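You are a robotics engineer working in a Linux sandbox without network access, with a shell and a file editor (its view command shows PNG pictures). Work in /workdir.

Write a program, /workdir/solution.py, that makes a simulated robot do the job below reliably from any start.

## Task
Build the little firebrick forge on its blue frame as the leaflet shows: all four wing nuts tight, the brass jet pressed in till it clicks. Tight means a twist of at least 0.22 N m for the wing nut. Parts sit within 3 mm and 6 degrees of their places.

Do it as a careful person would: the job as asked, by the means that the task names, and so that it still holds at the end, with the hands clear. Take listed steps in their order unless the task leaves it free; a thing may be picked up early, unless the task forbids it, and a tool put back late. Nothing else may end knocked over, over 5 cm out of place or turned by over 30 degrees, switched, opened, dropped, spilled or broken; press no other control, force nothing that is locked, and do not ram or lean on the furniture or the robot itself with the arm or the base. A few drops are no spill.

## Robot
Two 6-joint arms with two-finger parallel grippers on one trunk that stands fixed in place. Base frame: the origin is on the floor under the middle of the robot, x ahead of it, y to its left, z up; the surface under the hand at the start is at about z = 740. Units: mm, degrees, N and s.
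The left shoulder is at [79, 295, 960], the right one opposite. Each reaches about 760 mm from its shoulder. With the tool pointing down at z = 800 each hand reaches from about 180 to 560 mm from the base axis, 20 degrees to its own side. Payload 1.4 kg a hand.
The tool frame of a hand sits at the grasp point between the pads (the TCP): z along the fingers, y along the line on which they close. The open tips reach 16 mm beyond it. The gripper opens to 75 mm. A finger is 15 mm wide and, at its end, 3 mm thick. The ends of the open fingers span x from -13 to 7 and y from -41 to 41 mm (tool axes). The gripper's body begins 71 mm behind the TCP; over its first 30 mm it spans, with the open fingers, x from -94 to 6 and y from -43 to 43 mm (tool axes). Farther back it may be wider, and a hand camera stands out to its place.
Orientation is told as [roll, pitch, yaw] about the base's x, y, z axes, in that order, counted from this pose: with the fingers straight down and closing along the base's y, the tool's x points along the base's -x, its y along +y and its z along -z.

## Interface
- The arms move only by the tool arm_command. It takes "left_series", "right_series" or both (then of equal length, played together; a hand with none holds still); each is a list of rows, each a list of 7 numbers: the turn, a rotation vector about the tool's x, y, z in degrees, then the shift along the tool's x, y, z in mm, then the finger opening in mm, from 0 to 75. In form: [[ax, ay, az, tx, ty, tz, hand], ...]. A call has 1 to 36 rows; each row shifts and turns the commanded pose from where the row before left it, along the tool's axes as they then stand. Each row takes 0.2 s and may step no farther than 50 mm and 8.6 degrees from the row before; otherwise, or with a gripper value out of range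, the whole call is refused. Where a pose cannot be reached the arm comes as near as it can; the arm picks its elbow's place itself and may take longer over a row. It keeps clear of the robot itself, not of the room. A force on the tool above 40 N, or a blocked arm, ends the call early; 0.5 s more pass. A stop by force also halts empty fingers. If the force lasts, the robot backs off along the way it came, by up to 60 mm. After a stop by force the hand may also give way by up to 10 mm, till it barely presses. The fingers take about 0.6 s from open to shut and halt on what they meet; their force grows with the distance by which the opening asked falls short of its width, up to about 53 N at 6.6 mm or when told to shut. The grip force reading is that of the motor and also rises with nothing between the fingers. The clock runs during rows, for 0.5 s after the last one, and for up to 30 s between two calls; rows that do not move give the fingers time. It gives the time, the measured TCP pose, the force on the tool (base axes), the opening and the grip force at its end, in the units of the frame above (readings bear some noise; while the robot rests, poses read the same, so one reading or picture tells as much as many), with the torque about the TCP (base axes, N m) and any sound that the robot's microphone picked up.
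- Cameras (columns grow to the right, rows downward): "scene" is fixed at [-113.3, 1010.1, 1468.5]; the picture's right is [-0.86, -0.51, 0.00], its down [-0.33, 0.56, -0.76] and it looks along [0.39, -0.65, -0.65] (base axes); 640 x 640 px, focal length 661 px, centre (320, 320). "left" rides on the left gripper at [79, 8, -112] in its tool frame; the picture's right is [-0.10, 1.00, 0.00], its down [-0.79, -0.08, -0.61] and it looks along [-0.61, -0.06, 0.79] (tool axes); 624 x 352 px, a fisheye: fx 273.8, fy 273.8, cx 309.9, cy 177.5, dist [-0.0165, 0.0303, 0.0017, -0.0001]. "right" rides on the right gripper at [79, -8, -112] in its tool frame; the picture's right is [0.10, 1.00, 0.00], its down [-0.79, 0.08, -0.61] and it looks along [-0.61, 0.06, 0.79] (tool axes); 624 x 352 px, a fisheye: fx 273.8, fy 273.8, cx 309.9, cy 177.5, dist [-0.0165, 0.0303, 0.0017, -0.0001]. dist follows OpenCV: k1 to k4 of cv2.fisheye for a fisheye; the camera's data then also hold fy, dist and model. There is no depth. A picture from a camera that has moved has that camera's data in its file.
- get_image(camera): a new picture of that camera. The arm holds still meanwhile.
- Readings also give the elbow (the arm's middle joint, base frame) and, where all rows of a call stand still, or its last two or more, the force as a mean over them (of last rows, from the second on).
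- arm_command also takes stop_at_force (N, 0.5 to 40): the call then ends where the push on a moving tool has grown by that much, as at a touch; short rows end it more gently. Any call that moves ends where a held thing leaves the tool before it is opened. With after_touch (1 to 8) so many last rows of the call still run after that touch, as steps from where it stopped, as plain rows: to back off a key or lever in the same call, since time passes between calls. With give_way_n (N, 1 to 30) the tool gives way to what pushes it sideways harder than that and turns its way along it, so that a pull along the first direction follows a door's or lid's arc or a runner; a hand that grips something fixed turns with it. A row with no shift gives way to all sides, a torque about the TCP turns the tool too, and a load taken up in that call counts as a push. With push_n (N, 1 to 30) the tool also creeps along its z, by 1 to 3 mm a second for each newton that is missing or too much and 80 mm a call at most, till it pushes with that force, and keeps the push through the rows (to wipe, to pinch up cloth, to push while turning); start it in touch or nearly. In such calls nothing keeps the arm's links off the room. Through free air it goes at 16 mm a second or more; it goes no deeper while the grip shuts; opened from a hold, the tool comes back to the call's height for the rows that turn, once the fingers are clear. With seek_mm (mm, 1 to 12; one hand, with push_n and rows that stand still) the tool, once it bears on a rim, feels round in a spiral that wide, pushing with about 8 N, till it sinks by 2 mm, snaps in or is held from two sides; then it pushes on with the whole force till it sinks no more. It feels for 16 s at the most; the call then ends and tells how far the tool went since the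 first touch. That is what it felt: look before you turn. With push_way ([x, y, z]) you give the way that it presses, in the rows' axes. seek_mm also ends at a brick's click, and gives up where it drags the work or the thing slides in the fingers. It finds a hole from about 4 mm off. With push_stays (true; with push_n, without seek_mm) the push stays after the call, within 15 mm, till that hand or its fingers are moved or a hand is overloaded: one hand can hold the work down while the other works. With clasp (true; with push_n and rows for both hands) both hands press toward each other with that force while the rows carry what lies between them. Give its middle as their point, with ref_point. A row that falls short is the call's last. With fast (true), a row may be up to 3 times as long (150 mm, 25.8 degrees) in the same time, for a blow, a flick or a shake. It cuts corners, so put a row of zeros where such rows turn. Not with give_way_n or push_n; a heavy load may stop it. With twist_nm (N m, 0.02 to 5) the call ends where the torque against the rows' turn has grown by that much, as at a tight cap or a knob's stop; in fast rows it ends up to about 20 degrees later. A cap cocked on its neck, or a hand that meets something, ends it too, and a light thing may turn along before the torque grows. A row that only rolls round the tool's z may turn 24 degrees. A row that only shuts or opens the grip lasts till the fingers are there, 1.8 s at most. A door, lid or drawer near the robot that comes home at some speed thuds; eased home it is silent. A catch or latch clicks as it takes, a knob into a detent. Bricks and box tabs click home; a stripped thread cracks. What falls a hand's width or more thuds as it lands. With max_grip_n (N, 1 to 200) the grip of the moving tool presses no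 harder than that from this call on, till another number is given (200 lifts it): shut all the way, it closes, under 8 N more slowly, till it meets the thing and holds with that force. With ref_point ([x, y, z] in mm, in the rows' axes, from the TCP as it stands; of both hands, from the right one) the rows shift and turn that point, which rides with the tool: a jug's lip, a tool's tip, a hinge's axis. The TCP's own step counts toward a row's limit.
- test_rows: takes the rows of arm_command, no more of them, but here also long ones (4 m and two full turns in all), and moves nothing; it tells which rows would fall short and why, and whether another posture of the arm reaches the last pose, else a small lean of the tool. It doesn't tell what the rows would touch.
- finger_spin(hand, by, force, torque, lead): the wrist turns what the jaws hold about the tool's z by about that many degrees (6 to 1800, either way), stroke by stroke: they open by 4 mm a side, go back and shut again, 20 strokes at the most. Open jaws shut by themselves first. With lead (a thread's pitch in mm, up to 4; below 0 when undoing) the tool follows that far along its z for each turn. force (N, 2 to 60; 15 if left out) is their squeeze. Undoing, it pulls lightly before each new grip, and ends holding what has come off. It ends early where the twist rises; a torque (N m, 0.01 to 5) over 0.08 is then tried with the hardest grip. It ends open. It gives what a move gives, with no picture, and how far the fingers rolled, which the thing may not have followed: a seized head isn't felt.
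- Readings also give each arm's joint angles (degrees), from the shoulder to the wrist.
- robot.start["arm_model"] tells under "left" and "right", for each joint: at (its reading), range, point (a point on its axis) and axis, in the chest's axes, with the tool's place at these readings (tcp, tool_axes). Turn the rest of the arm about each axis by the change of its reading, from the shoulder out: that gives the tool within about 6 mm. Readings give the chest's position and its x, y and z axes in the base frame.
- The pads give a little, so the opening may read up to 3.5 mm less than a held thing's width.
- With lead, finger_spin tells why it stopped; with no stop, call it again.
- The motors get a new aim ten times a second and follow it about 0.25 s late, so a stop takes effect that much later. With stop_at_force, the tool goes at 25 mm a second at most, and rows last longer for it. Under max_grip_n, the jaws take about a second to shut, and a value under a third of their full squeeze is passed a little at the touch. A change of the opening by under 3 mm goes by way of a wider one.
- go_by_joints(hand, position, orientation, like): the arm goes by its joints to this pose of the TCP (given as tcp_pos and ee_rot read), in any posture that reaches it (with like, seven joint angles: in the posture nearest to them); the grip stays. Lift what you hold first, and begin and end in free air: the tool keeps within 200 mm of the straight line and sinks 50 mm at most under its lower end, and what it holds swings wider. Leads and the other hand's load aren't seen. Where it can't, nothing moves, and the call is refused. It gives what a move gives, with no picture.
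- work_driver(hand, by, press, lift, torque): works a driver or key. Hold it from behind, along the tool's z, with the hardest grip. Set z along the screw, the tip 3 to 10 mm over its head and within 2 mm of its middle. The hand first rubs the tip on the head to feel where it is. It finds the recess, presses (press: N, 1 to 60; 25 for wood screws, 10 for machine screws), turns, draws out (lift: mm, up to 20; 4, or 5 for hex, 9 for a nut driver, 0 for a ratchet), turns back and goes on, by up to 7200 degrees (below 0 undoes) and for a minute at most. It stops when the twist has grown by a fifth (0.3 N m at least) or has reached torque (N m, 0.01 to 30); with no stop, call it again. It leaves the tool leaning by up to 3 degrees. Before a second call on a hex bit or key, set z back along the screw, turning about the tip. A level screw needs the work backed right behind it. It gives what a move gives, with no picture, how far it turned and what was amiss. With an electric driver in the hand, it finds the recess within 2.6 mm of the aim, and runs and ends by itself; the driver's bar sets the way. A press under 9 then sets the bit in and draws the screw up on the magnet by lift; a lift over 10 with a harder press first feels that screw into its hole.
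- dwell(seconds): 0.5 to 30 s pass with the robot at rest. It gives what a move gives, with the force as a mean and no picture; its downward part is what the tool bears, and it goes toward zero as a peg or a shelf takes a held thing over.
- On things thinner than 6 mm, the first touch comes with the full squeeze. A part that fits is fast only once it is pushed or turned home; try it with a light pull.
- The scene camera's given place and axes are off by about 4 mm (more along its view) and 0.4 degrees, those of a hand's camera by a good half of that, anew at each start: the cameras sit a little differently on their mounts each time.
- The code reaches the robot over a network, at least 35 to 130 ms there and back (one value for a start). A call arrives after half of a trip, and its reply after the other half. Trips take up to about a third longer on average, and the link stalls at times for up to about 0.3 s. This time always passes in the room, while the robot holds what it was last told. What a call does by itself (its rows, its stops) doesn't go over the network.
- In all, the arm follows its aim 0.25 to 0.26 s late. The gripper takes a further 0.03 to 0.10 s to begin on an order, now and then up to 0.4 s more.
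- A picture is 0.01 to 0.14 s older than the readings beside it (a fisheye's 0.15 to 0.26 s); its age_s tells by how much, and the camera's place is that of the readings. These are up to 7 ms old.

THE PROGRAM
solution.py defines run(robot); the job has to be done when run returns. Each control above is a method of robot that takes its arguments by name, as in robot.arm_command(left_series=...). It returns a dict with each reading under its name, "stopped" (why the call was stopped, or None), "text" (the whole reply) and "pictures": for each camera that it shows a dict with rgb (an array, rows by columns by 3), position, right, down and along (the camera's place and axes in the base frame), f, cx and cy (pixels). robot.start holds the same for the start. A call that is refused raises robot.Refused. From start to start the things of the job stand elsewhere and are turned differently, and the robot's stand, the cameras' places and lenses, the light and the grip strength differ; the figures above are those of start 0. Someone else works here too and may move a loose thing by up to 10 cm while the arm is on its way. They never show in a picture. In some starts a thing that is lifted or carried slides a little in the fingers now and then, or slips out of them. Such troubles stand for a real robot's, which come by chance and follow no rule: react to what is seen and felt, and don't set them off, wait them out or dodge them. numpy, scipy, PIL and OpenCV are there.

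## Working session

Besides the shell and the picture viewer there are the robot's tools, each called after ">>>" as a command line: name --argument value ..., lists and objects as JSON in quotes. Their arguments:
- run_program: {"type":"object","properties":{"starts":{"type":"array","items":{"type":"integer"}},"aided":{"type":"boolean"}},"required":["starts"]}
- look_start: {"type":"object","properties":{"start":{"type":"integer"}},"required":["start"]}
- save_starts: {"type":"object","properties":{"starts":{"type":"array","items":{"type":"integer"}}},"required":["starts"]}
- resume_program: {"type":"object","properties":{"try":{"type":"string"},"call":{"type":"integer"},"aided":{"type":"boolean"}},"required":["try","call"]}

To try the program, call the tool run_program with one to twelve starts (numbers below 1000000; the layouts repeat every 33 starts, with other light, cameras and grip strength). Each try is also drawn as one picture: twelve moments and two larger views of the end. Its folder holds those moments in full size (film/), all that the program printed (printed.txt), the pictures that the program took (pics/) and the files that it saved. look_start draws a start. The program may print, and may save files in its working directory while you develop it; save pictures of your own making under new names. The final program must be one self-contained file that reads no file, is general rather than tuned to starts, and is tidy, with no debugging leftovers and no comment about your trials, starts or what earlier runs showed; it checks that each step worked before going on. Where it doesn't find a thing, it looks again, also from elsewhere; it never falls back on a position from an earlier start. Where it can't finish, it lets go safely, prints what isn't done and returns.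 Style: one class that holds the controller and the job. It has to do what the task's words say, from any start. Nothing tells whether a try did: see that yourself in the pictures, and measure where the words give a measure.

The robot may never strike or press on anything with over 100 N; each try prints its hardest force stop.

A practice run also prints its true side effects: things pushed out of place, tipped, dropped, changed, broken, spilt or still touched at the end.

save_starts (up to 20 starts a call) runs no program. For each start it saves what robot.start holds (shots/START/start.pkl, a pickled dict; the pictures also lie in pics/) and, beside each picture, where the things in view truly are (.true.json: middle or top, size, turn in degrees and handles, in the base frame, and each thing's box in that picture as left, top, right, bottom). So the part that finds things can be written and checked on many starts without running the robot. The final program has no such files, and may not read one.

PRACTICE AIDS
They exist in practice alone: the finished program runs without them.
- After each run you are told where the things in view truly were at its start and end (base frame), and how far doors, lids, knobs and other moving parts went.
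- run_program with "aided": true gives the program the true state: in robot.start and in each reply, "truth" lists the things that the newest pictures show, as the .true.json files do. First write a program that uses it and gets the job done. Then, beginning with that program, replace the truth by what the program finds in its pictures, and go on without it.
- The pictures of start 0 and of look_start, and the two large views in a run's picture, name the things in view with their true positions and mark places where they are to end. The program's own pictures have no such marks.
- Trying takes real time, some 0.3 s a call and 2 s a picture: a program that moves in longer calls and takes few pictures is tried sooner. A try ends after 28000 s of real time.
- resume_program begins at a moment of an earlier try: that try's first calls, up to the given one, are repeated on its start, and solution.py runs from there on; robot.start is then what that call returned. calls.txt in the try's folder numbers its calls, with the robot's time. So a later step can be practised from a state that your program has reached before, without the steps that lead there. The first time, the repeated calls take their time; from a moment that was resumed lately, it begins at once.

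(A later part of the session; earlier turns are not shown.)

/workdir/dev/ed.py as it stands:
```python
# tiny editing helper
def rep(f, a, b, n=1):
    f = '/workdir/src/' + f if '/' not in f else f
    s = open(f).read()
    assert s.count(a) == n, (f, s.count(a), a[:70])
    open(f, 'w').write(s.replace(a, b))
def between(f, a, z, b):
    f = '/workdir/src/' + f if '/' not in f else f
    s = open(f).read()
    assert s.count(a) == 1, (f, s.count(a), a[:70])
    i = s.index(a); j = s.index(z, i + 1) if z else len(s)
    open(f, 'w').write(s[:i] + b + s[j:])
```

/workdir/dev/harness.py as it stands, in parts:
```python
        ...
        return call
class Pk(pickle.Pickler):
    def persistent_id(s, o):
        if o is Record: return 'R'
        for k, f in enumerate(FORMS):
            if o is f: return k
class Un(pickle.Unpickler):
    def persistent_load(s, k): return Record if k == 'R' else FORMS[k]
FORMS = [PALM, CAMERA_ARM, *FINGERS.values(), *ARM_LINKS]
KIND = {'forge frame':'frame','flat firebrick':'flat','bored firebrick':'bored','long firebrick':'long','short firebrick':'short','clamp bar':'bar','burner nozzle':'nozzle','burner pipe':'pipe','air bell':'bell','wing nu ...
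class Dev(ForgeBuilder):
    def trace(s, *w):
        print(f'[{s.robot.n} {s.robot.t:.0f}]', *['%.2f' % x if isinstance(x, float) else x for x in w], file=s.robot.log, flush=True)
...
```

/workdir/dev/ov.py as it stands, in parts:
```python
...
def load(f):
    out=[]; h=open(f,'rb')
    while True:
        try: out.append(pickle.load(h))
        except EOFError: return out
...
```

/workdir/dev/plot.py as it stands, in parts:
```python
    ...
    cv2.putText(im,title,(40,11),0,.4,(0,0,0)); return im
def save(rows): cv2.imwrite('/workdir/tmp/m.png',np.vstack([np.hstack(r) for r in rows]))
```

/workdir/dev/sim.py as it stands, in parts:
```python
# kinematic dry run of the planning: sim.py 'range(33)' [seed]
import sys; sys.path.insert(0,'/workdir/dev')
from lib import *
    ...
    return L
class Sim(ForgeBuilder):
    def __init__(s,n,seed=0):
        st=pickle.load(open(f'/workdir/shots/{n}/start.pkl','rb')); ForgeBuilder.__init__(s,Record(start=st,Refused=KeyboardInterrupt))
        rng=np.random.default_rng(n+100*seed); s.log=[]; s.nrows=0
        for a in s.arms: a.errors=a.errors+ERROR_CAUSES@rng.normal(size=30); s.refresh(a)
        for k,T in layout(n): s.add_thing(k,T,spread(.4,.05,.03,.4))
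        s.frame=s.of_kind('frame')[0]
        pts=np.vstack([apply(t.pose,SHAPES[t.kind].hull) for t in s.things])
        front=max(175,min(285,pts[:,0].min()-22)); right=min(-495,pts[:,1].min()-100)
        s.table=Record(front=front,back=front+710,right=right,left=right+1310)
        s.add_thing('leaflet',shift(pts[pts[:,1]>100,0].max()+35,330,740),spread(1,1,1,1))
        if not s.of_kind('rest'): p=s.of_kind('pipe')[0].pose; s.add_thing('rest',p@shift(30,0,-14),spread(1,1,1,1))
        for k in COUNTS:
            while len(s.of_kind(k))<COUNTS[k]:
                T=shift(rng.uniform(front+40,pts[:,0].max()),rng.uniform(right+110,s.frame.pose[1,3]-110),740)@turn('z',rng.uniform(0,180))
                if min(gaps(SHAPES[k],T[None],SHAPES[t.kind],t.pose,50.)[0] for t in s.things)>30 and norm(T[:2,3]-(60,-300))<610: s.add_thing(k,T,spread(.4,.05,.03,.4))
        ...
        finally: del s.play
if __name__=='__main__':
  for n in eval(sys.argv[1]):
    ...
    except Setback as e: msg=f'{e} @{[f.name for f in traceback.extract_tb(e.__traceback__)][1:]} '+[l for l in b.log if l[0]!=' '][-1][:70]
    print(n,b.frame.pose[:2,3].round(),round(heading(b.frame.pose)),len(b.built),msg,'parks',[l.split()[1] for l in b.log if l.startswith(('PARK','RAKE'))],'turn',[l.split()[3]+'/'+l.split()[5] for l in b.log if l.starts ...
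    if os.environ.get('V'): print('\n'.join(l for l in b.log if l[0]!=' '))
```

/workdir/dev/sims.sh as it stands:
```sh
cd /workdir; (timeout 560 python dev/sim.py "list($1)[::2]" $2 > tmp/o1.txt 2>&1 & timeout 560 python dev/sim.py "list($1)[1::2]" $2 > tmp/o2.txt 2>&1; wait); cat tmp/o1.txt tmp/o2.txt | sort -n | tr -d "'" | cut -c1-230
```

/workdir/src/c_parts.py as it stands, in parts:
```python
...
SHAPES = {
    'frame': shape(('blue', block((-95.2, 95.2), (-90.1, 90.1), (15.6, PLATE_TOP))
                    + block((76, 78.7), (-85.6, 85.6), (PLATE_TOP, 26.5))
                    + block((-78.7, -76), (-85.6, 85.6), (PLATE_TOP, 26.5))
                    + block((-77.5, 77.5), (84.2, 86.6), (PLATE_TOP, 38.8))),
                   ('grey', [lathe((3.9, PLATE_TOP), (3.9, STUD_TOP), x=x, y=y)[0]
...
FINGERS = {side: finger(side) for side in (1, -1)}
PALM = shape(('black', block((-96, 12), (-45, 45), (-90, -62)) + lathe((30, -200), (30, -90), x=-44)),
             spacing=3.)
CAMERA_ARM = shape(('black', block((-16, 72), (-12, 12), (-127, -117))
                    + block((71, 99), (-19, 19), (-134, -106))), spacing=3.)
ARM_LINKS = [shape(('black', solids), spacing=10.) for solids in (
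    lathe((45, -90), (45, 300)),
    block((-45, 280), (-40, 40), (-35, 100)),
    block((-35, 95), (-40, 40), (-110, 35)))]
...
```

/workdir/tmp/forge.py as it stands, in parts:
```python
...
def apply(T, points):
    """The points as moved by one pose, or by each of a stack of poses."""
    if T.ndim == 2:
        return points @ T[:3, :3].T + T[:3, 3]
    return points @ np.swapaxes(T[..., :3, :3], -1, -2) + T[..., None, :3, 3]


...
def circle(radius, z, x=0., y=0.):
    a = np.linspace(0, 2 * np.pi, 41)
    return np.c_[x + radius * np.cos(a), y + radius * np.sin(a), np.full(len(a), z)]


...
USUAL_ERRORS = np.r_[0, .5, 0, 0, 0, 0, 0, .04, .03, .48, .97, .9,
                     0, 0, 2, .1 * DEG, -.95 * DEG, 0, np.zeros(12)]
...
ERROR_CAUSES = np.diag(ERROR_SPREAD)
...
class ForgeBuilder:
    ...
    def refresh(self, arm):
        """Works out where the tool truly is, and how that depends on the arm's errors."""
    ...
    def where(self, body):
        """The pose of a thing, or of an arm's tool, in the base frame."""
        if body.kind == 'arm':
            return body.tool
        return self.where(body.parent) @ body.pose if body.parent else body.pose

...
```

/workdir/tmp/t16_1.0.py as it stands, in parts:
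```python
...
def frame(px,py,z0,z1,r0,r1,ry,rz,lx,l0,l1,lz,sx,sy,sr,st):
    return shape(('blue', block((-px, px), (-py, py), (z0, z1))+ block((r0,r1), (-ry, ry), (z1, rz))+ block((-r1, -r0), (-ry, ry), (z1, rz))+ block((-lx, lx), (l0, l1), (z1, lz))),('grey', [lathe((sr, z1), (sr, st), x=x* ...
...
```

```bash
cd /workdir && cat src/e_filter.py src/f_find.py
```

```text
# ---------------------------------------------------------------- the robot and its job

# An arm's errors: joint offsets, joint give under load, shift and lean of its foot, shift and
# turn of its camera, and the joints' play at the moment.
OFFSET, GIVE, FOOT, MOUNT, PLAY = (slice(6 * k, 6 * k + 6) for k in range(5))
USUAL_ERRORS = np.r_[0, .5, 0, 0, 0, 0, 0, .04, .03, .48, .97, .9,
                     0, 0, 2, .1 * DEG, -.95 * DEG, 0, np.zeros(12)]
ERROR_SPREAD = np.r_[.45, .45, .55, 2.4, 1.3, 3, 0, .02, .04, .1, .15, .2,
                     3, 3, 3, .15 * DEG, .35 * DEG, 0, 1.6, 1.6, 2.5, [.25 * DEG] * 3,
                     .1, .05, .05, .06, .08, .08]
ERROR_CAUSES = np.diag(ERROR_SPREAD)
ERROR_CAUSES[[12, 13], [3, 4]] = ERROR_SPREAD[3:5] * (4.2, -1.5)
TRAIL = np.array([.55, 0, 0, .05, .22, .2])     # share of a joint's lag that its link adds


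def spread(across, up, tilt, yaw):
    """Covariance of a pose, from its spreads in mm and degrees."""
    return np.diag(np.square([across, across, up, tilt * DEG, tilt * DEG, yaw * DEG]))


PICTURE_NOISE = spread(.08, .08, .04, .04)
SHOVE, NUDGE, WOBBLE = spread(3, .05, .03, 3), spread(1, .02, .01, 1), spread(.6, .1, 1, 1)
SLIP = np.diag(np.square([4, .3, 4, 2 * DEG, 8 * DEG, 2 * DEG]))

# Where the left and the right hand look from: bearing, reach, tilt and roll.
SURVEY = [((0, 215, 0, 0), (0, 215, 0, 0)), ((-50, 250, 0, 0), (-4, 330, 4, -70)),
          ((-38, 410, 11, -20), (-4, 440, 15, -50)), ((-12, 440, 15, 50), (8, 440, 15, 45)),
          ((25, 410, 11, 20), (40, 410, 11, 20)), ((50, 260, 0, 0), (50, 250, 0, 0)),
          ((8, 330, 4, 80), (14, 330, 4, -85))]


class Setback(Exception):
    """A step did not work out."""


class ForgeBuilder:
    """Controls both arms, keeps track of all parts and builds the forge."""

    def __init__(self, robot):
        self.robot = robot
        self.things, self.views, self.built, self.clicked = [], [], {}, False
        self.surveyed, self.places, self.reviewed = False, [], False
        self.last_seen = np.array([400., -200., TABLE_Z])
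        self.dice, self.whim = np.random.default_rng(0), 0.
        self.table = Record(front=300., right=-450., back=850., left=550.)
        self.covariance = np.kron(np.eye(2), ERROR_CAUSES @ ERROR_CAUSES.T)
        self.arms = []
        for k, hand in enumerate(HANDS):
            points = robot.start['arm_model'][hand]['point']
            base = np.round(robot.start['chest position']) + (*points[0][:2], points[1][2])
            self.arms.append(Record(
                kind='arm', hand=hand, side=1 - 2 * k, base=base, errors=USUAL_ERRORS.copy(),
                slots=np.arange(30) + 30 * k, held=None, q=None, wood=None, burden=0.))
        for arm in self.arms:
            arm.aim = self.read_pose(robot.start, arm)
            arm.grip = min(robot.start[arm.hand + '_opening'], 75)
        self.take_readings(robot.start)

    # ------------------------------------------------------------ the filter

    @staticmethod
    def read_pose(reply, arm):
        roll, pitch, yaw = reply[arm.hand + '_ee_rot']
        return (shift(*reply[arm.hand + '_tcp_pos'])
                @ turn('z', yaw) @ turn('y', pitch) @ turn('x', roll) @ DOWN)

    def take_readings(self, reply):
        self.reply = reply
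        for arm in self.arms:
            s = arm.side
            q = np.delete(reply[arm.hand + '_joint angles'], 2) * (-s, 1, 1, 1, s, s)
            q[4] -= 90 * s
            weights = np.repeat([.03 / .12, .03 / (.06 * DEG)], 3)
            J = jacobian(arm.base, q) * weights[:, None]
            rest = step_between(forward(arm.base, q), self.read_pose(reply, arm)) * weights
            q += np.linalg.solve(J.T @ J + np.eye(6), J.T @ rest)
            if arm.q is not None:
                self.forget_play(arm, np.abs(q - arm.q))
            arm.q, arm.opening = q, reply[arm.hand + '_opening']
            arm.lag = backward(arm.base, arm.aim)[0] - q
            self.refresh(arm)

    def forget_play(self, arm, travel):
        """The farther a joint has moved, the less is known of its play."""
        kept, slots = np.exp(-travel / .3), arm.slots[PLAY]
        arm.errors[PLAY] *= kept
        self.covariance[slots] *= kept[:, None]
        self.covariance[:, slots] *= kept
        self.covariance[slots, slots] += (1 - kept ** 2) * ERROR_SPREAD[PLAY] ** 2

    @staticmethod
    def load_torques(arm, q):
        centre, weight = FINGERTIP, arm.burden
        if arm.held:
            form = SHAPES[arm.held.kind]
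            centre, weight = apply(arm.held.pose, form.centre), form.weight + arm.burden
        return joint_torques(arm.base, q, apply(forward(arm.base, q), centre), -weight * EZ)

    def strain(self, arm):
        """How far the joints trail their command because of friction or of a touch."""
        return arm.lag + self.load_torques(arm, arm.q) / STIFFNESS

    @staticmethod
    def foot(arm):
        return shift(*arm.base) @ motion(arm.errors[FOOT]) @ shift(*-arm.base)

    def refresh(self, arm):
        """Works out where the tool truly is, and how that depends on the arm's errors."""
        load, strain = self.load_torques(arm, arm.q), self.strain(arm)
        touch = (np.clip(strain, -1.5 * FRICTION, 1.5 * FRICTION) - strain) * STIFFNESS
        torques = own_weight_torques(arm.base, arm.q) + load + touch
        q = (arm.q + arm.errors[OFFSET] + arm.errors[GIVE] * torques + arm.errors[PLAY]
             - TRAIL * np.clip(strain, -FRICTION, FRICTION))
        arm.tool = self.foot(arm) @ forward(arm.base, q)
        J = jacobian(arm.base, q)
        arm.gain = np.hstack([J, J * torques, adjoint(inverse(arm.tool) @ shift(*arm.base)),
                              np.zeros((6, 6)), J])

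    def where(self, body):
        """The pose of a thing, or of an arm's tool, in the base frame."""
        if body.kind == 'arm':
            return body.tool
        return self.where(body.parent) @ body.pose if body.parent else body.pose

    def gain(self, body):
        """How a body moves, in its own axes, with each number of the filter."""
        G = np.zeros((6, len(self.covariance)))
        if body is None:
            return G
        G[:, body.slots] = body.gain if body.kind == 'arm' else np.eye(6)
        if body.kind != 'arm':
            G += adjoint(inverse(body.pose)) @ self.gain(body.parent)
        return G

    def camera(self, arm):
        mount = CAMERA[arm.hand] @ motion(arm.errors[MOUNT])
        G = adjoint(inverse(mount)) @ self.gain(arm)
        G[:, arm.slots[MOUNT]] = np.eye(6)
        return arm.tool @ mount, G

    def learn(self, G, information, pull, noise=PICTURE_NOISE):
        """Takes in a measurement of the motion G x state, given in information form."""
        shared = self.covariance @ G.T
        damping = np.linalg.inv(np.eye(6) + information @ (G @ shared + noise))
        change = shared @ damping @ pull
        self.covariance -= shared @ damping @ information @ shared.T
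        self.covariance = (self.covariance + self.covariance.T) / 2
        for arm in self.arms:
            arm.errors += change[arm.slots]
            arm.tool = arm.tool @ motion(arm.gain @ change[arm.slots])
        for thing in self.things:
            thing.pose = thing.pose @ motion(change[thing.slots])

    def add_thing(self, kind, pose, doubt):
        taken = [thing.slots[0] for thing in self.things]
        first = next(k for k in itertools.count(60, 6) if k not in taken)
        thing = Record(kind=kind, slots=first + np.arange(6), fit=None)
        self.covariance = np.pad(self.covariance, (0, max(first + 6 - len(self.covariance), 0)))
        self.things.append(thing)
        self.put(thing, pose, doubt)
        return thing

    def put(self, thing, pose, doubt, parent=None):
        """Forgets where a thing was and takes it to be at this pose on its parent."""
        thing.pose, thing.parent, thing.misses, thing.doubt = pose, parent, 0, np.zeros((6, 6))
        self.covariance[thing.slots] = self.covariance[:, thing.slots] = 0
        self.unsettle(thing, doubt)

    def unsettle(self, thing, doubt):
        """Adds doubt about a thing: in the tool's axes if it is held, else in the base's."""
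        level = shift(*SHAPES[thing.kind].centre)
        level[:3, :3] = self.where(thing)[:3, :3].T
        A = adjoint(inverse(thing.pose) @ shift(z=10) if thing.parent in self.arms else level)
        self.covariance[np.ix_(thing.slots, thing.slots)] += A @ doubt @ A.T

    def attach(self, thing, parent):
        """From now on the thing moves with the parent: an arm, another thing or None."""
        pose = inverse(self.where(parent)) @ self.where(thing) if parent else self.where(thing)
        G = self.gain(thing) - adjoint(inverse(pose)) @ self.gain(parent)
        self.covariance[thing.slots] = G @ self.covariance
        self.covariance[:, thing.slots] = self.covariance @ G.T
        thing.pose, thing.parent = pose, parent

    # ------------------------------------------------------------ seeing

    def other(self, arm):
        return self.arms[arm is self.arms[0]]

    @staticmethod
    def hand_bodies(tool, opening):
        return [(PALM, tool)] + [(FINGERS[s], tool @ shift(y=s * opening / 2)) for s in FINGERS]

    def arm_bodies(self, arm):
        """The shapes that an arm is made of, each with its pose."""
        return (self.hand_bodies(arm.tool, arm.opening) + [(CAMERA_ARM, arm.tool)]
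                + list(zip(ARM_LINKS, link_poses(arm.base, arm.q)[1:4])))

    def make_view(self, arm, picture):
        """A picture together with the robot's state and the colours as against the table's."""
        camera = self.camera(arm)[0]
        view = Record(arm=arm, rgb=np.ascontiguousarray(picture['rgb']), lens=make_lens(picture),
                      reply=self.reply, aims=[a.aim for a in self.arms])
        self.place_view(view)
        pixels = np.mgrid[:view.lens.size[0]:8, :view.lens.size[1]:8].reshape(2, -1).T
        pixels = pixels[in_picture(view.lens, pixels)]
        ways = rays(view.lens, pixels)
        spots = ways * ((TABLE_Z - camera[2, 3]) / np.minimum(ways @ camera[2, :3], -.01))[:, None]
        bare = (self.table_margin(apply(camera, spots)) > 0) & ~hidden(spots, self.blockers(view))
        logs = np.log(view.rgb + np.float32(6))
        tones = cv2.blur(logs, (3, 3))[pixels[bare, 1], pixels[bare, 0]]
        if len(tones) > 40 or arm.wood is None:
            warmth = tones[:, 0] - tones[:, 2]
            wood = np.median(tones[warmth >= np.percentile(warmth, 60)], 0)
            for _ in range(3):
                likeness = np.exp(-.5 * norm((tones - wood) @ TONE_AXES / (.25, .04, .06)) ** 2)
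                wood = np.average(tones, 0, likeness + 1e-9)
            arm.wood = wood if arm.wood is None else (arm.wood + wood) / 2
        cells = ((logs - np.float32(arm.wood)) @ TONE_AXES - TONE_LOW) / TONE_STEP
        view.tones = (np.rint(cells).clip(0, TONE_CELLS - 1)
                      @ np.float32([TONE_CELLS ** 2, TONE_CELLS, 1])).astype(np.uint16)
        return view

    def place_view(self, view):
        arm = view.arm
        view.camera = self.camera(arm)[0]
        view.robot = ([(*body, 1.) for body in self.hand_bodies(arm.tool, arm.opening)]
                      + [(*body, 5.) for body in self.arm_bodies(self.other(arm))])

    def table_margin(self, points):
        """How far the points lie inside the table's edges."""
        x, y, table = points[..., 0], points[..., 1], self.table
        return np.min([x - table.front, table.back - x, y - table.right, table.left - y], 0)

    def blockers(self, view, but=None):
        """All that can hide something in this view, in the camera's axes."""
        bodies = view.robot + [(SHAPES[t.kind], self.where(t), -.8)
                               for t in self.things if t is not but]
        back = inverse(view.camera)
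        return [(form, back @ T, grow) for form, T, grow in bodies]

    def sight_fingers(self, view):
        """Learns from the own fingers how the camera sits on the hand."""
        arm = view.arm
        for side, form in FINGERS.items():
            camera, G = self.camera(arm)
            finger_pose = shift(y=side * arm.opening / 2)
            M = inverse(camera) @ arm.tool @ finger_pose
            G = adjoint(inverse(finger_pose)) @ self.gain(arm) - adjoint(inverse(M)) @ G
            fit = fit_edges(view, form, M, G @ self.covariance @ G.T + 9 * PICTURE_NOISE, [])
            if fit and fit.met > .5:
                self.learn(G, fit.information, fit.pull, 9 * PICTURE_NOISE)

    def sight(self, view, thing, doubt=0 * SHOVE, enough=.45):
        """Fits a thing in a view and learns from it. Gives the fit, or None if out of sight."""
        self.place_view(view)
        form, M = SHAPES[thing.kind], inverse(view.camera) @ self.where(thing)
        middle, held = apply(M, form.centre), thing.parent in self.arms
        if norm(middle) > 18 * form.radius or middle[2] < -form.radius:
            return None
        G = self.gain(thing) - adjoint(inverse(M)) @ self.camera(view.arm)[1]
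        size_doubt = (7 / form.radius) ** 2 if held else .4 / form.radius
        ray = np.r_[inverse(M)[:3, 3] - form.centre, 0, 0, 0] * size_doubt
        before, noise = self.covariance.copy(), PICTURE_NOISE + np.outer(ray, ray)
        self.unsettle(thing, doubt)
        fit = fit_edges(view, form, M, G @ self.covariance @ G.T + noise, self.blockers(view, thing))
        if fit:
            fit.good &= fit.met > enough
        if fit and fit.good and (not held or fit.shown > .4):
            self.learn(G, fit.information, fit.pull, noise)
        else:
            self.covariance = before
        return fit

    # ------------------------------------------------------------ finding

    def of_kind(self, *kinds):
        return [thing for thing in self.things if thing.kind in kinds]

    def missing(self, *kinds):
        return sum(COUNTS[kind] for kind in kinds) - len(self.of_kind(*kinds))

    def remember(self):
        return (self.covariance.copy(), [arm.errors.copy() for arm in self.arms],
                {thing: thing.pose for thing in self.things})

    def recall(self, memory):
        covariance, errors, poses = memory
        self.covariance, self.things = covariance.copy(), list(poses)
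        for thing in poses:
            thing.pose = poses[thing]
        for arm, kept in zip(self.arms, errors):
            arm.errors = kept.copy()
            self.refresh(arm)

    def revisit(self, views):
        """Goes through earlier views, with the arms in the filter as they stood for each."""
        now = Record(reply=self.reply, aims=[arm.aim for arm in self.arms])
        for view in [*views, now]:
            for arm, aim in zip(self.arms, view.aims):
                arm.aim = aim
            self.take_readings(view.reply)
            if view is not now:
                yield view
                self.place_view(view)

    def sight_all(self, view):
        """Fits everything in the view: the largest first, and last what may have moved."""
        def rank(thing):
            away = norm(self.where(thing)[:3, 3] - view.camera[:3, 3])
            return thing.doubt.any(), away / SHAPES[thing.kind].radius

        log = []
        for thing in sorted(self.things, key=rank):
            held = thing.parent in self.arms
            if held and thing.parent is not view.arm:
                continue
            before = self.remember() if thing.doubt.any() else None
            fit = self.sight(view, thing, thing.doubt + held * SLIP / 50)
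            if fit and not fit.good and fit.count > 40:
                fit = self.sight(view, thing, SLIP if held else SHOVE + thing.doubt,
                                 .7 if thing in self.built and not before else .6)
                log.append('~')
            if before and fit and fit.met < .66 and fit.count > 40 and (held or thing.kind == 'nut'):
                fit = self.second_guess(view, thing, before, max(fit.met + .08, .64)) or fit
                log.append('?')
            thing.fit = fit
            if fit and (fit.good or fit.count > 25):
                thing.misses = 0 if fit.good or fit.filled > .6 else thing.misses + 1
                if before or held or not fit.good or thing.kind == 'frame':
                    log.append('%s%s %d %.2f %.2f' % (thing.kind, '' if fit.good else '!', fit.count, fit.met, fit.filled))
                thing.doubt *= not fit.good
        self.trace('  see', *log)

    def second_guess(self, view, thing, before, enough):
        """Tries a poorly fitting thing as if it had swung in the fingers or turned on the spot."""
        pose, pad = before[2][thing], shift(z=10)
        if thing.parent in self.arms:
            poses = pad @ turn('y', [-42, -28, -14, 0, 14, 28, 42]) @ inverse(pad) @ pose
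            return self.best_fit(view, thing, poses, SLIP / 2, enough, before)
        poses = pose @ turn('z', np.arange(0, 180, 22.5))
        return self.best_fit(view, thing, poses, thing.doubt + spread(0, 0, 0, 10), enough, before)

    def best_fit(self, view, thing, poses, doubt, enough, before):
        """Fits a thing from each of the poses and learns from the best fit, if that is enough."""
        best, kept = None, self.remember()
        for pose in poses:
            self.recall(before)
            thing.pose = pose
            fit = self.sight(view, thing, doubt, enough)
            if fit and fit.good:
                best, kept, enough = fit, self.remember(), fit.met
        self.recall(kept)
        return best

    def put_as_seen(self, view, thing, pose):
        """Takes a thing to be about where it shows in the view, wherever that truly is."""
        self.put(thing, pose, spread(60, .05, .03, 250 / SHAPES[thing.kind].radius + 2))
        camera, G = self.camera(view.arm)
        M = inverse(camera) @ pose
        ray = unit(inverse(M)[:3, 3])
        self.learn(self.gain(thing) - adjoint(inverse(M)) @ G,
                   np.pad(np.eye(3) - np.outer(ray, ray), (0, 3))
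                   / (2 + SHAPES[thing.kind].radius / 40) ** 2, np.zeros(6))

    def confirm(self, thing, poses, views, belief=0.):
        """Tries the thing at each of the poses and keeps the one that the views bear out best."""
        before, best, enough = self.remember(), None, .5
        middle = apply(poses[0], SHAPES[thing.kind].centre)
        views = sorted((view for view in views if in_picture(
            view.lens, project(view.lens, apply(inverse(view.camera), middle)))),
            key=lambda view: norm(view.camera[:3, 3] - middle))[:7]
        for pose in poses:
            fits = []
            for view in self.revisit(views):
                if not fits:
                    self.put_as_seen(view, thing, pose)
                fits.append(self.sight(view, thing))
            met = ((sum(fit.met * fit.count for fit in fits if fit and fit.good) + 30 * belief)
                   / (sum(fit.count for fit in fits if fit) + 30))
            self.trace('confirm', thing.kind, pose[:2, 3], '%.2f' % met)
            if met > enough:
                best, enough = self.remember(), met
            self.recall(before)
        self.recall(best or before)
        return enough if best else 0

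    def mask(self, views, but=None):
        for view in views:
            view.free = uncovered(view, [(form, T, grow + 3)
                                         for form, T, grow in self.blockers(view, but)])

    def candidates(self, kind, views, points, stance):
        """Poses at which a thing of this kind seems to be, the likeliest first."""
        form = SHAPES[kind]
        score, yaws = match(views, form, stance, points)
        score[self.table_margin(points) < 8] = 0

        def rule_out(form, pose, margin):
            level = points + (apply(pose, form.middles[0])[2] - TABLE_Z) * EZ
            score[distance(form.solids[:1], apply(inverse(pose), level)) < margin] = 0

        for thing in self.things:
            rule_out(SHAPES[thing.kind], self.where(thing), 5)
        while score.max() > .22:
            k = np.unravel_index(score.argmax(), score.shape)
            pose = shift(*points[k]) @ turn('z', yaws[k]) @ stance
            self.trace('candidate', kind, pose[:2, 3], yaws[k], '%.2f' % score.max())
            yield pose, score.max()
            rule_out(form, pose, 18)

    def whole_table(self):
        return grid((self.table.front - 30, self.table.back),
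                    (self.table.right, self.table.left + 30))

    def find_frame(self):
        """Finds the frame with each arm in turn, which takes the worst errors out of both."""
        frame = self.frame = self.add_thing('frame', np.eye(4), 0 * PICTURE_NOISE)
        points, blue = grid((150, 850), (-400, 500)), list(COLOURS).index('blue')
        for arm in self.arms:
            views = sorted((view for view in self.views if view.arm is arm),
                           key=lambda view: -(CHANCES[blue, view.tones] > .97).sum())
            self.mask(views, frame)
            before, tries = self.remember(), []
            for count, wrist in itertools.product((1, 3), (0, 1.2, -1.2, 2.2, -2.2)):
                self.recall(before)
                arm.errors += wrist * ERROR_CAUSES[:, 3]
                placed = list(self.revisit(views[:5]))
                score, yaws = match(placed[:count], SHAPES['frame'], np.eye(4), points)
                k = np.unravel_index(score.argmax(), score.shape)
                poses = shift(*points[k]) @ turn('z', yaws[k] + np.arange(0, 360, 90))
                tries.append((self.confirm(frame, poses, placed), self.remember()))
                if tries[-1][0] > .74:
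                    break
            met, best = max(tries, key=lambda found: found[0])
            if not met:
                self.things.remove(frame)
                return False
            self.recall(best)
        for view in self.revisit(self.views):
            self.sight(view, frame)
        return True

    def find_table(self):
        """Finds the table's front edge, and its right end, where a wall stands."""
        points = grid((100, 650), (-850, 400))[::-1, ::-1]
        self.mask(self.views)
        wood = chart(self.views, 0, points)
        xs, ys = points[:, 0, 0], points[0, :, 1]
        front = end_of_wood(xs[xs < 450], np.percentile(wood[xs < 450][:, ys > -450], 75, 1))
        right = end_of_wood(ys[ys < -300], np.percentile(wood[xs > front][:, ys < -300], 75, 0))
        self.table = Record(front=front, back=front + TABLE_DEPTH,
                            right=right, left=right + TABLE_LENGTH)

    def find_leaflet(self):
        """Finds the sloping board by its rim, which is pale on its inner side only."""
        form, pale = SHAPES['leaflet'], list(COLOURS).index('pale')
        rim = form.edges[::16, :3]
        inward = 12 * unit(np.cross(form.edges[::16, 3:6], 1.7 * EX - EZ))
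        x, y, yaw = np.mgrid[480:self.table.back - 150:12, -100:650:12, -10:11:5].reshape(3, -1)
        poses = shift(x, y, TABLE_Z) @ turn('z', yaw)
        score = (chart(self.views, pale, apply(poses, rim + inward))
                 - .7 * chart(self.views, pale, apply(poses, rim - inward))).mean(1)
        leaflet = self.add_thing('leaflet', poses[score.argmax()], spread(15, .05, .03, 4))
        self.confirm(leaflet, poses[np.argsort(-score)[:3]], self.views)

    def is_bored(self, pose, views):
        spots = apply(pose, grid((-9, 10), (-9, 10)) * (1, 1, 0) + 32 * EZ)
        shades = []
        for view in views:
            local = apply(inverse(view.camera), np.vstack(
                [spots + along * pose[:3, 0] for along in (0, -35, 35)]))
            pixels = project(view.lens, local)
            hole, *beside = sample(view.rgb, pixels).reshape(3, -1).mean(1)
            if sample(view.free, pixels / 4).min() > .5:
                shades.append(hole / np.mean(beside))
        return bool(shades and np.median(shades) < .85)

    def find(self, kind, views, points):
        """Looks in the views for the things of a kind whose places are not known."""
        kinds = ('flat', 'bored') if kind in ('flat', 'bored') else (kind,)
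        if not self.missing(*kinds):
            return
        self.mask(views)
        stance = shift(*-SHAPES[kind].centre[:2], 14 * (kind == 'pipe'))
        for pose, score in itertools.islice(self.candidates(kind, views, points, stance),
                                            self.missing(*kinds) + 4):
            name = kinds[len(kinds) > 1 and self.is_bored(pose, views)]
            if self.missing(name):
                thing = self.add_thing(name, pose, 0 * PICTURE_NOISE)
                if not self.confirm(thing, [pose], views, 1.25 * score):
                    self.things.remove(thing)
            if not self.missing(*kinds):
                break

    def trace(self, *words):
        pass

    def checkpoint(self, name):
        pass
```

```bash
cd /workdir && python - <<'E'
import sys; sys.path.insert(0,'dev')
from ed import *
between('dev/sim.py',"        rng=np.random.default_rng(n+100*seed)","    def trace",'''        s.log=[]; s.nrows=0
        f=sorted(glob.glob(f'/workdir/runs/04[345]_start{n+66}/ck_2*.pkl'))[-1]
        s.__dict__.update(Un(open(f,'rb')).load())
        rng=np.random.default_rng(n+100*seed)
        if seed:
            for a in s.arms: a.errors=USUAL_ERRORS+ERROR_CAUSES@rng.normal(size=30); s.refresh(a)
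''')
rep('dev/sim.py',"class Sim(ForgeBuilder):",'''FORMS = [PALM, CAMERA_ARM, *FINGERS.values(), *ARM_LINKS]
class Un(pickle.Unpickler):
    def persistent_load(s, k): return Record if k == 'R' else FORMS[k]
class Sim(ForgeBuilder):''')
E
timeout 200 python dev/sim.py '[2]'; (sh dev/sims.sh 'range(0,33)' > tmp/sims.txt 2>&1 &) ; sleep 480; cat tmp/o1.txt tmp/o2.txt | sort -n | tr -d "'" | cut -c1-230
```

```text
2 [434.  38.] -90 19 ok parks ['long', 'long', 'nut', 'nut', 'bar'] turn ['19/30', '23/22', '19/30', '25/14', '25/14', '25/14'] push ['28', '37', '1', '28', '1', '10', '10', '10', '10'] 26s
0 [420.  19.] -90 19 ok parks [long, long, bell, jet, nut, short] turn [19/30, 21/22, 19/30, 25/14, 25/14, 25/14] push [28, 37, 1, 28, 1, 10, 10, 10, 10] 25s
1 [423. -13.] -90 19 ok parks [flat, flat, bar, short] turn [23/14, 21/22, 23/14, 25/14, 25/14, 25/14] push [28, 28, 1, 37, 19, 10, 10, 10, 10] 24s
2 [434.  38.] -90 19 ok parks [long, long, nut, nut, bar] turn [19/30, 23/22, 19/30, 25/14, 25/14, 25/14] push [28, 37, 1, 28, 1, 10, 10, 10, 10] 26s
3 [374.  28.] -90 19 ok parks [long, jet, bar, long] turn [25/14, 25/14, 25/14, 25/14, 25/14, 25/14] push [28, 10, 1, 1, 1, 10, 10, 10, 10] 25s
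4 [403.  17.] 0 19 ok parks [flat, nut, bar, bar] turn [19/30, 25/14, 19/30, 19/30, 25/14, 19/30] push [28, 19, 19, 1, 1, 10, 10, 37, 10] 21s
5 [441.  28.] 90 14 no way to bring a nut to its place @[build, fit, fetch] FETCH nut -inf [2, 5] parks [long, short, bell, jet, [223.47, bar, nut] turn [25/14, 25/14, 25/14, 21/22] push [46, 1, 37, 1, 37, 10, 10] 21s
6 [413.  -3.] -90 12 no free way @[build, fit, fetch, pick, reach, travel] PICK nut right [ 404.17 -221.18  760.19] tilt 30 [-2.03 -0.    5.6 ] [ parks [bar] turn [23/22] push [28, 28, 1, 46, 19, 10, 10] 16s
7 [433.  27.] -90 14 no way to bring a nut to its place @[build, fit, fetch] FETCH nut -inf [7, 4] parks [nut, nut, bar, long, nut] turn [21/30, 21/22, 21/30, 25/14] push [28, 37, 1, 37, 1, 10, 10] 21s
8 [413.  28.] -90 19 ok parks [short, nut, bar, jet, long] turn [19/22, 25/14, 19/22, 25/14, 25/14, 25/14] push [28, 37, 10, 10, 1, 10, 10, 10, 10] 26s
9 [422.  -3.] -91 14 no way to bring a nut to its place @[build, fit, fetch] FETCH nut -inf [7, 6] parks [long, bar, flat] turn [23/22, 23/22, 23/22, 25/14] push [28, 28, 1, 37, 19, 10, 10] 20s
10 [372.  68.] -90 19 ok parks [nozzle, nut, nut, bar, bar, long, long] turn [21/22, 25/14, 21/22, 25/14, 25/14, 25/14] push [28, 19, 19, 1, 1, 10, 10, 10, 10] 28s
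11 [381.   6.] -180 19 ok parks [nut, nut, bar, bar, long, bored] turn [25/14, 21/22, 25/14, 25/14, 21/22, 25/14] push [28, 1, 1, 19, 19, 10, 10, 10, 28] 24s
12 [413.   8.] -90 19 ok parks [long, bar, long, bar, nut] turn [23/22, 21/22, 23/22, 25/14, 25/14, 25/14] push [28, 28, 1, 37, 19, 10, 10, 10, 10] 25s
13 [412.  27.] -90 19 ok parks [bar, bar, long] turn [21/22, 25/14, 21/22, 25/14, 25/14, 25/14] push [28, 28, 1, 46, 19, 10, 10, 10, 10] 25s
14 [421.  19.] -90 13 no way to bring a nut to its place @[build, fit, fetch] FETCH nut -inf [6, 7] parks [long, long, nut, short, nut] turn [21/22, 23/22, 21/22] push [28, 46, 10, 28, 1, 10, 10] 20s
15 [412.  27.] -90 19 ok parks [long, nut, nut, bar, bar] turn [21/22, 25/14, 21/22, 25/14, 25/14, 25/14] push [28, 28, 1, 46, 19, 10, 10, 10, 10] 26s
16 [383.  37.] -180 18 no way to bring a jet to its place @[build, fit, fetch] FETCH jet -inf [7, 6] parks [long, short, nozzle, nut, bar, bar, long, nut] turn [25/14, 19/22, 25/14, 25/14, 23/14, 25/14] push [28, 1, 1, 19, 19, 10,
17 [384.  57.] -180 19 ok parks [long, jet, bar, bar] turn [25/14, 19/30, 25/14, 25/14, 25/14, 25/14] push [28, 1, 1, 19, 19, 10, 19, 10, 19] 22s
18 [434. -10.] -93 19 ok parks [flat, bar, nut, long, long] turn [21/22, 21/30, 21/22, 25/14, 25/14, 25/14] push [28, 28, 1, 46, 19, 10, 10, 10, 10] 20s
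19 [409.  38.] 90 9 no way to bring a bar to its place @[build, fit, fetch] BRING [ 380. -470.  740.] [-27.78  31.08 110.63  26.94   1.15  10.22] parks [nut, [215.19, nut, nut, nut, nut, nozzle] turn [] push [37, 19, 46, 1, 28, 10
20 [383. -13.] 172 19 ok parks [bar, bar] turn [25/14, 25/14, 25/14, 25/14, 19/22, 25/14] push [28, 1, 1, 19, 19, 19, 28, 10, 19] 21s
21 [412.  58.] -90 9 no way to bring a bar to its place @[build, fit, fetch] FETCH bar -inf [6, 0] parks [jet, nut, bar, bar, long, short] turn [] push [28, 37, 10, 10, 1, 10, 10] 22s
22 [414.  37.] 0 19 ok parks [nut, nut, bar, bar, short, nut] turn [19/22, 25/14, 19/22, 17/30, 25/14, 17/30] push [10, 19, 28, 1, 1, 10, 10, 28, 10] 26s
23 [413. -13.] 90 19 ok parks [bar, bar, nut] turn [25/14, 25/14, 25/14, 23/22, 25/14, 23/22] push [37, 19, 37, 1, 10, 10, 10, 10, 10] 23s
24 [431.   7.] -90 19 ok parks [bar, bar, short] turn [19/30, 19/22, 19/30, 25/14, 25/14, 25/14] push [28, 37, 1, 37, 1, 19, 10, 10, 10] 21s
25 [413.  38.] -90 0 the nut sits badly in the hand @[prepare_site, park, set_down, bring] PICK nut left [605.45  23.48 759.43] tilt 40 [-3.37 -0.    6.4 ] [-29. parks [nut, nut, bar, nut] turn [] push [] 7s
26 [440.  19.] -90 13 no way to bring a nut to its place @[build, fit, fetch] FETCH nut -inf [6, 7] parks [long, nozzle, nut, short, bar] turn [19/30, 21/22, 19/30] push [28, 46, 1, 37, 1, 10, 10] 23s
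27 [440.  19.] -90 19 ok parks [long, long, jet, nut, bar, bar] turn [21/30, 21/22, 21/30, 25/14, 25/14, 25/14] push [28, 37, 1, 37, 1, 10, 10, 10, 10] 25s
28 [372. -12.] -91 10 no way to bring a bar to its place @[build, fit, fetch] RAKE [201.54  -4.14] left -inf tilt 20 [-63.06  45.79  96.95  45.49 -1 parks [flat, [201.54, flat, flat, [201.54, bar, [201.54] turn [] push [28, 10, 1,
29 [412. -13.] -91 19 ok parks [bar, bar, short] turn [25/14, 23/22, 25/14, 25/14, 25/14, 25/14] push [28, 19, 1, 37, 19, 10, 10, 10, 10] 24s
30 [354.  58.] -90 18 no way to bring a jet to its place @[build, fit, fetch] FETCH jet -inf [7, 6] parks [nut, nut, bar, bar, nut] turn [25/14, 25/14, 25/14, 25/14, 25/14, 25/14] push [28, 19, 19, 1, 1, 10, 10] 29s
31 [404.  58.] -90 19 ok parks [long, short, nut, nut, nut, nut, [199.81, bar, bored] turn [21/30, 25/14, 21/30, 25/14, 25/14, 25/14] push [28, 37, 10, 10, 1, 10, 10, 10, 10] 36s
32 [414.  38.] -90 19 ok parks [nut, bar, bar, flat, long] turn [19/22, 25/14, 19/22, 25/14, 25/14, 25/14] push [28, 37, 1, 46, 19, 10, 10, 10, 10] 28s
```

```bash
cd /workdir && cat dev/plot.py; cat tmp/t60.py; cat > dev/map.py <<'E'
# map.py '[layouts]' : top-down maps of the surveyed layouts (or tmp/fail_N.pkl with F=1)
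import sys; sys.path.insert(0,'/workdir/dev')
from sim import *
COL=dict(frame=(200,120,30),leaflet=(200,200,200),flat=(160,200,220),bored=(90,160,200),long=(40,130,230),short=(20,90,200),bar=(120,120,120),bell=(0,0,220),nozzle=(90,90,90),pipe=(0,0,0),rest=(60,110,150),jet=(0,170,200),nut=(200,0,200))
def draw(b,title,s=.5):
    im=np.full((int(650*s),int(1300*s),3),255,np.uint8)
    P=lambda p:np.c_[(620-p[:,1])*s,(800-p[:,0])*s].round().astype(np.int32)
    t=b.table
    cv2.polylines(im,[P(np.array([(t.front,t.right),(t.back,t.right),(t.back,t.left),(t.front,t.left)]))],True,(0,120,0))
    for y in (300,-300):
        for r in (450,600): cv2.circle(im,tuple(int(v) for v in P(np.array([(60,y)]))[0]),int(r*s),(225,225,225))
    for th in b.things:
        pts=P(apply(b.where(th),SHAPES[th.kind].hull)); cv2.fillPoly(im,[cv2.convexHull(pts)],COL[th.kind])
    cv2.putText(im,title,(4,16),0,.55,(0,0,0),1); im[-1]=0; im[:,-1]=0
    return im
if __name__=='__main__':
    ims=[]
    for n in eval(sys.argv[1]):
        b=Sim(n); 
        if os.environ.get('F')!='1': ims.append(draw(b,str(n)))
        if os.environ.get('F'): b.__dict__.update(Un(open(f'/workdir/tmp/fail_{n}.pkl','rb')).load()); ims.append(draw(b,str(n)+' fail'))
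    c=int(os.environ.get('C',2))
    while len(ims)%c: ims.append(ims[0]*0)
    cv2.imwrite('/workdir/tmp/m.png',np.vstack([np.hstack(ims[i:i+c]) for i in range(0,len(ims),c)]))
E
python - <<'E'
import sys; sys.path.insert(0,'dev')
from ed import *
rep('dev/sim.py',"class Un(",'''class Pk(pickle.Pickler):
    def persistent_id(s, o):
        if o is Record: return 'R'
        for k, f in enumerate(FORMS):
            if o is f: return k
class Un(''')
rep('dev/sim.py',"    print(n,b.frame.pose","    if 'ok' not in msg[:2]: Pk(open(f'/workdir/tmp/fail_{n}.pkl','wb')).dump({k:v for k,v in b.__dict__.items() if k not in ('robot','views')})\n    print(n,b.frame.pose")
E
sh dev/sims.sh '[5,6,7,9,14,16,19,21,25,26,28,30]' >/dev/null; F=1 C=3 python dev/map.py '[5,6,7,9,14,16,19,21,25,26,28,30]'
```

```text
import numpy as np, cv2
COL=[(0,0,220),(0,160,0),(220,0,0),(0,160,200),(200,0,200),(160,160,0),(0,0,0)]
def panel(x,Y,lim,title='',w=640,h=220):
    im=np.full((h,w,3),255,np.uint8); x=np.array(x,float); Y=np.array(Y,float).reshape(len(x),-1)
    X=lambda v:int(30+(v-x.min())/(np.ptp(x)+1e-9)*(w-40)); Z=lambda v:int(h-15-(np.clip(v,*lim)-lim[0])/(lim[1]-lim[0])*(h-30))
    for v in np.linspace(*lim,7): cv2.line(im,(30,Z(v)),(w,Z(v)),(210,)*3); cv2.putText(im,'%.3g'%v,(0,Z(v)+3),0,.33,(0,0,0))
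    for v in np.linspace(x.min(),x.max(),9): cv2.line(im,(X(v),15),(X(v),h-15),(225,)*3); cv2.putText(im,'%.0f'%v,(X(v)-10,h-3),0,.33,(0,0,0))
    for k in range(Y.shape[1]):
        for a,b in zip(x,Y[:,k]): cv2.circle(im,(X(a),Z(b)),1,COL[k],-1)
    cv2.putText(im,title,(40,11),0,.4,(0,0,0)); return im
def save(rows): cv2.imwrite('/workdir/tmp/m.png',np.vstack([np.hstack(r) for r in rows]))
import sys; sys.path.insert(0,'/workdir/dev')
from sim import *
for n in (28,31):
    b=Sim(n)
    try:
        b.prepare_site()
        for p in b.places: b.build(p)
    except Setback as e: pass
    print(n,vars(b.table))
    for t in b.things:
        if t not in b.built: print('  ',t.kind,b.where(t)[:2,3].round(),round(heading(b.where(t))))
    for t in b.loose('bar'):
        for a in b.arms: print(a.hand,'pickups',b.pickups(a,t)[0], 'alone',b.pickups(a,t,but=b.things)[0],'askew',b.askew(a,t)[0],b.askew(a,t,b.things)[0])
```

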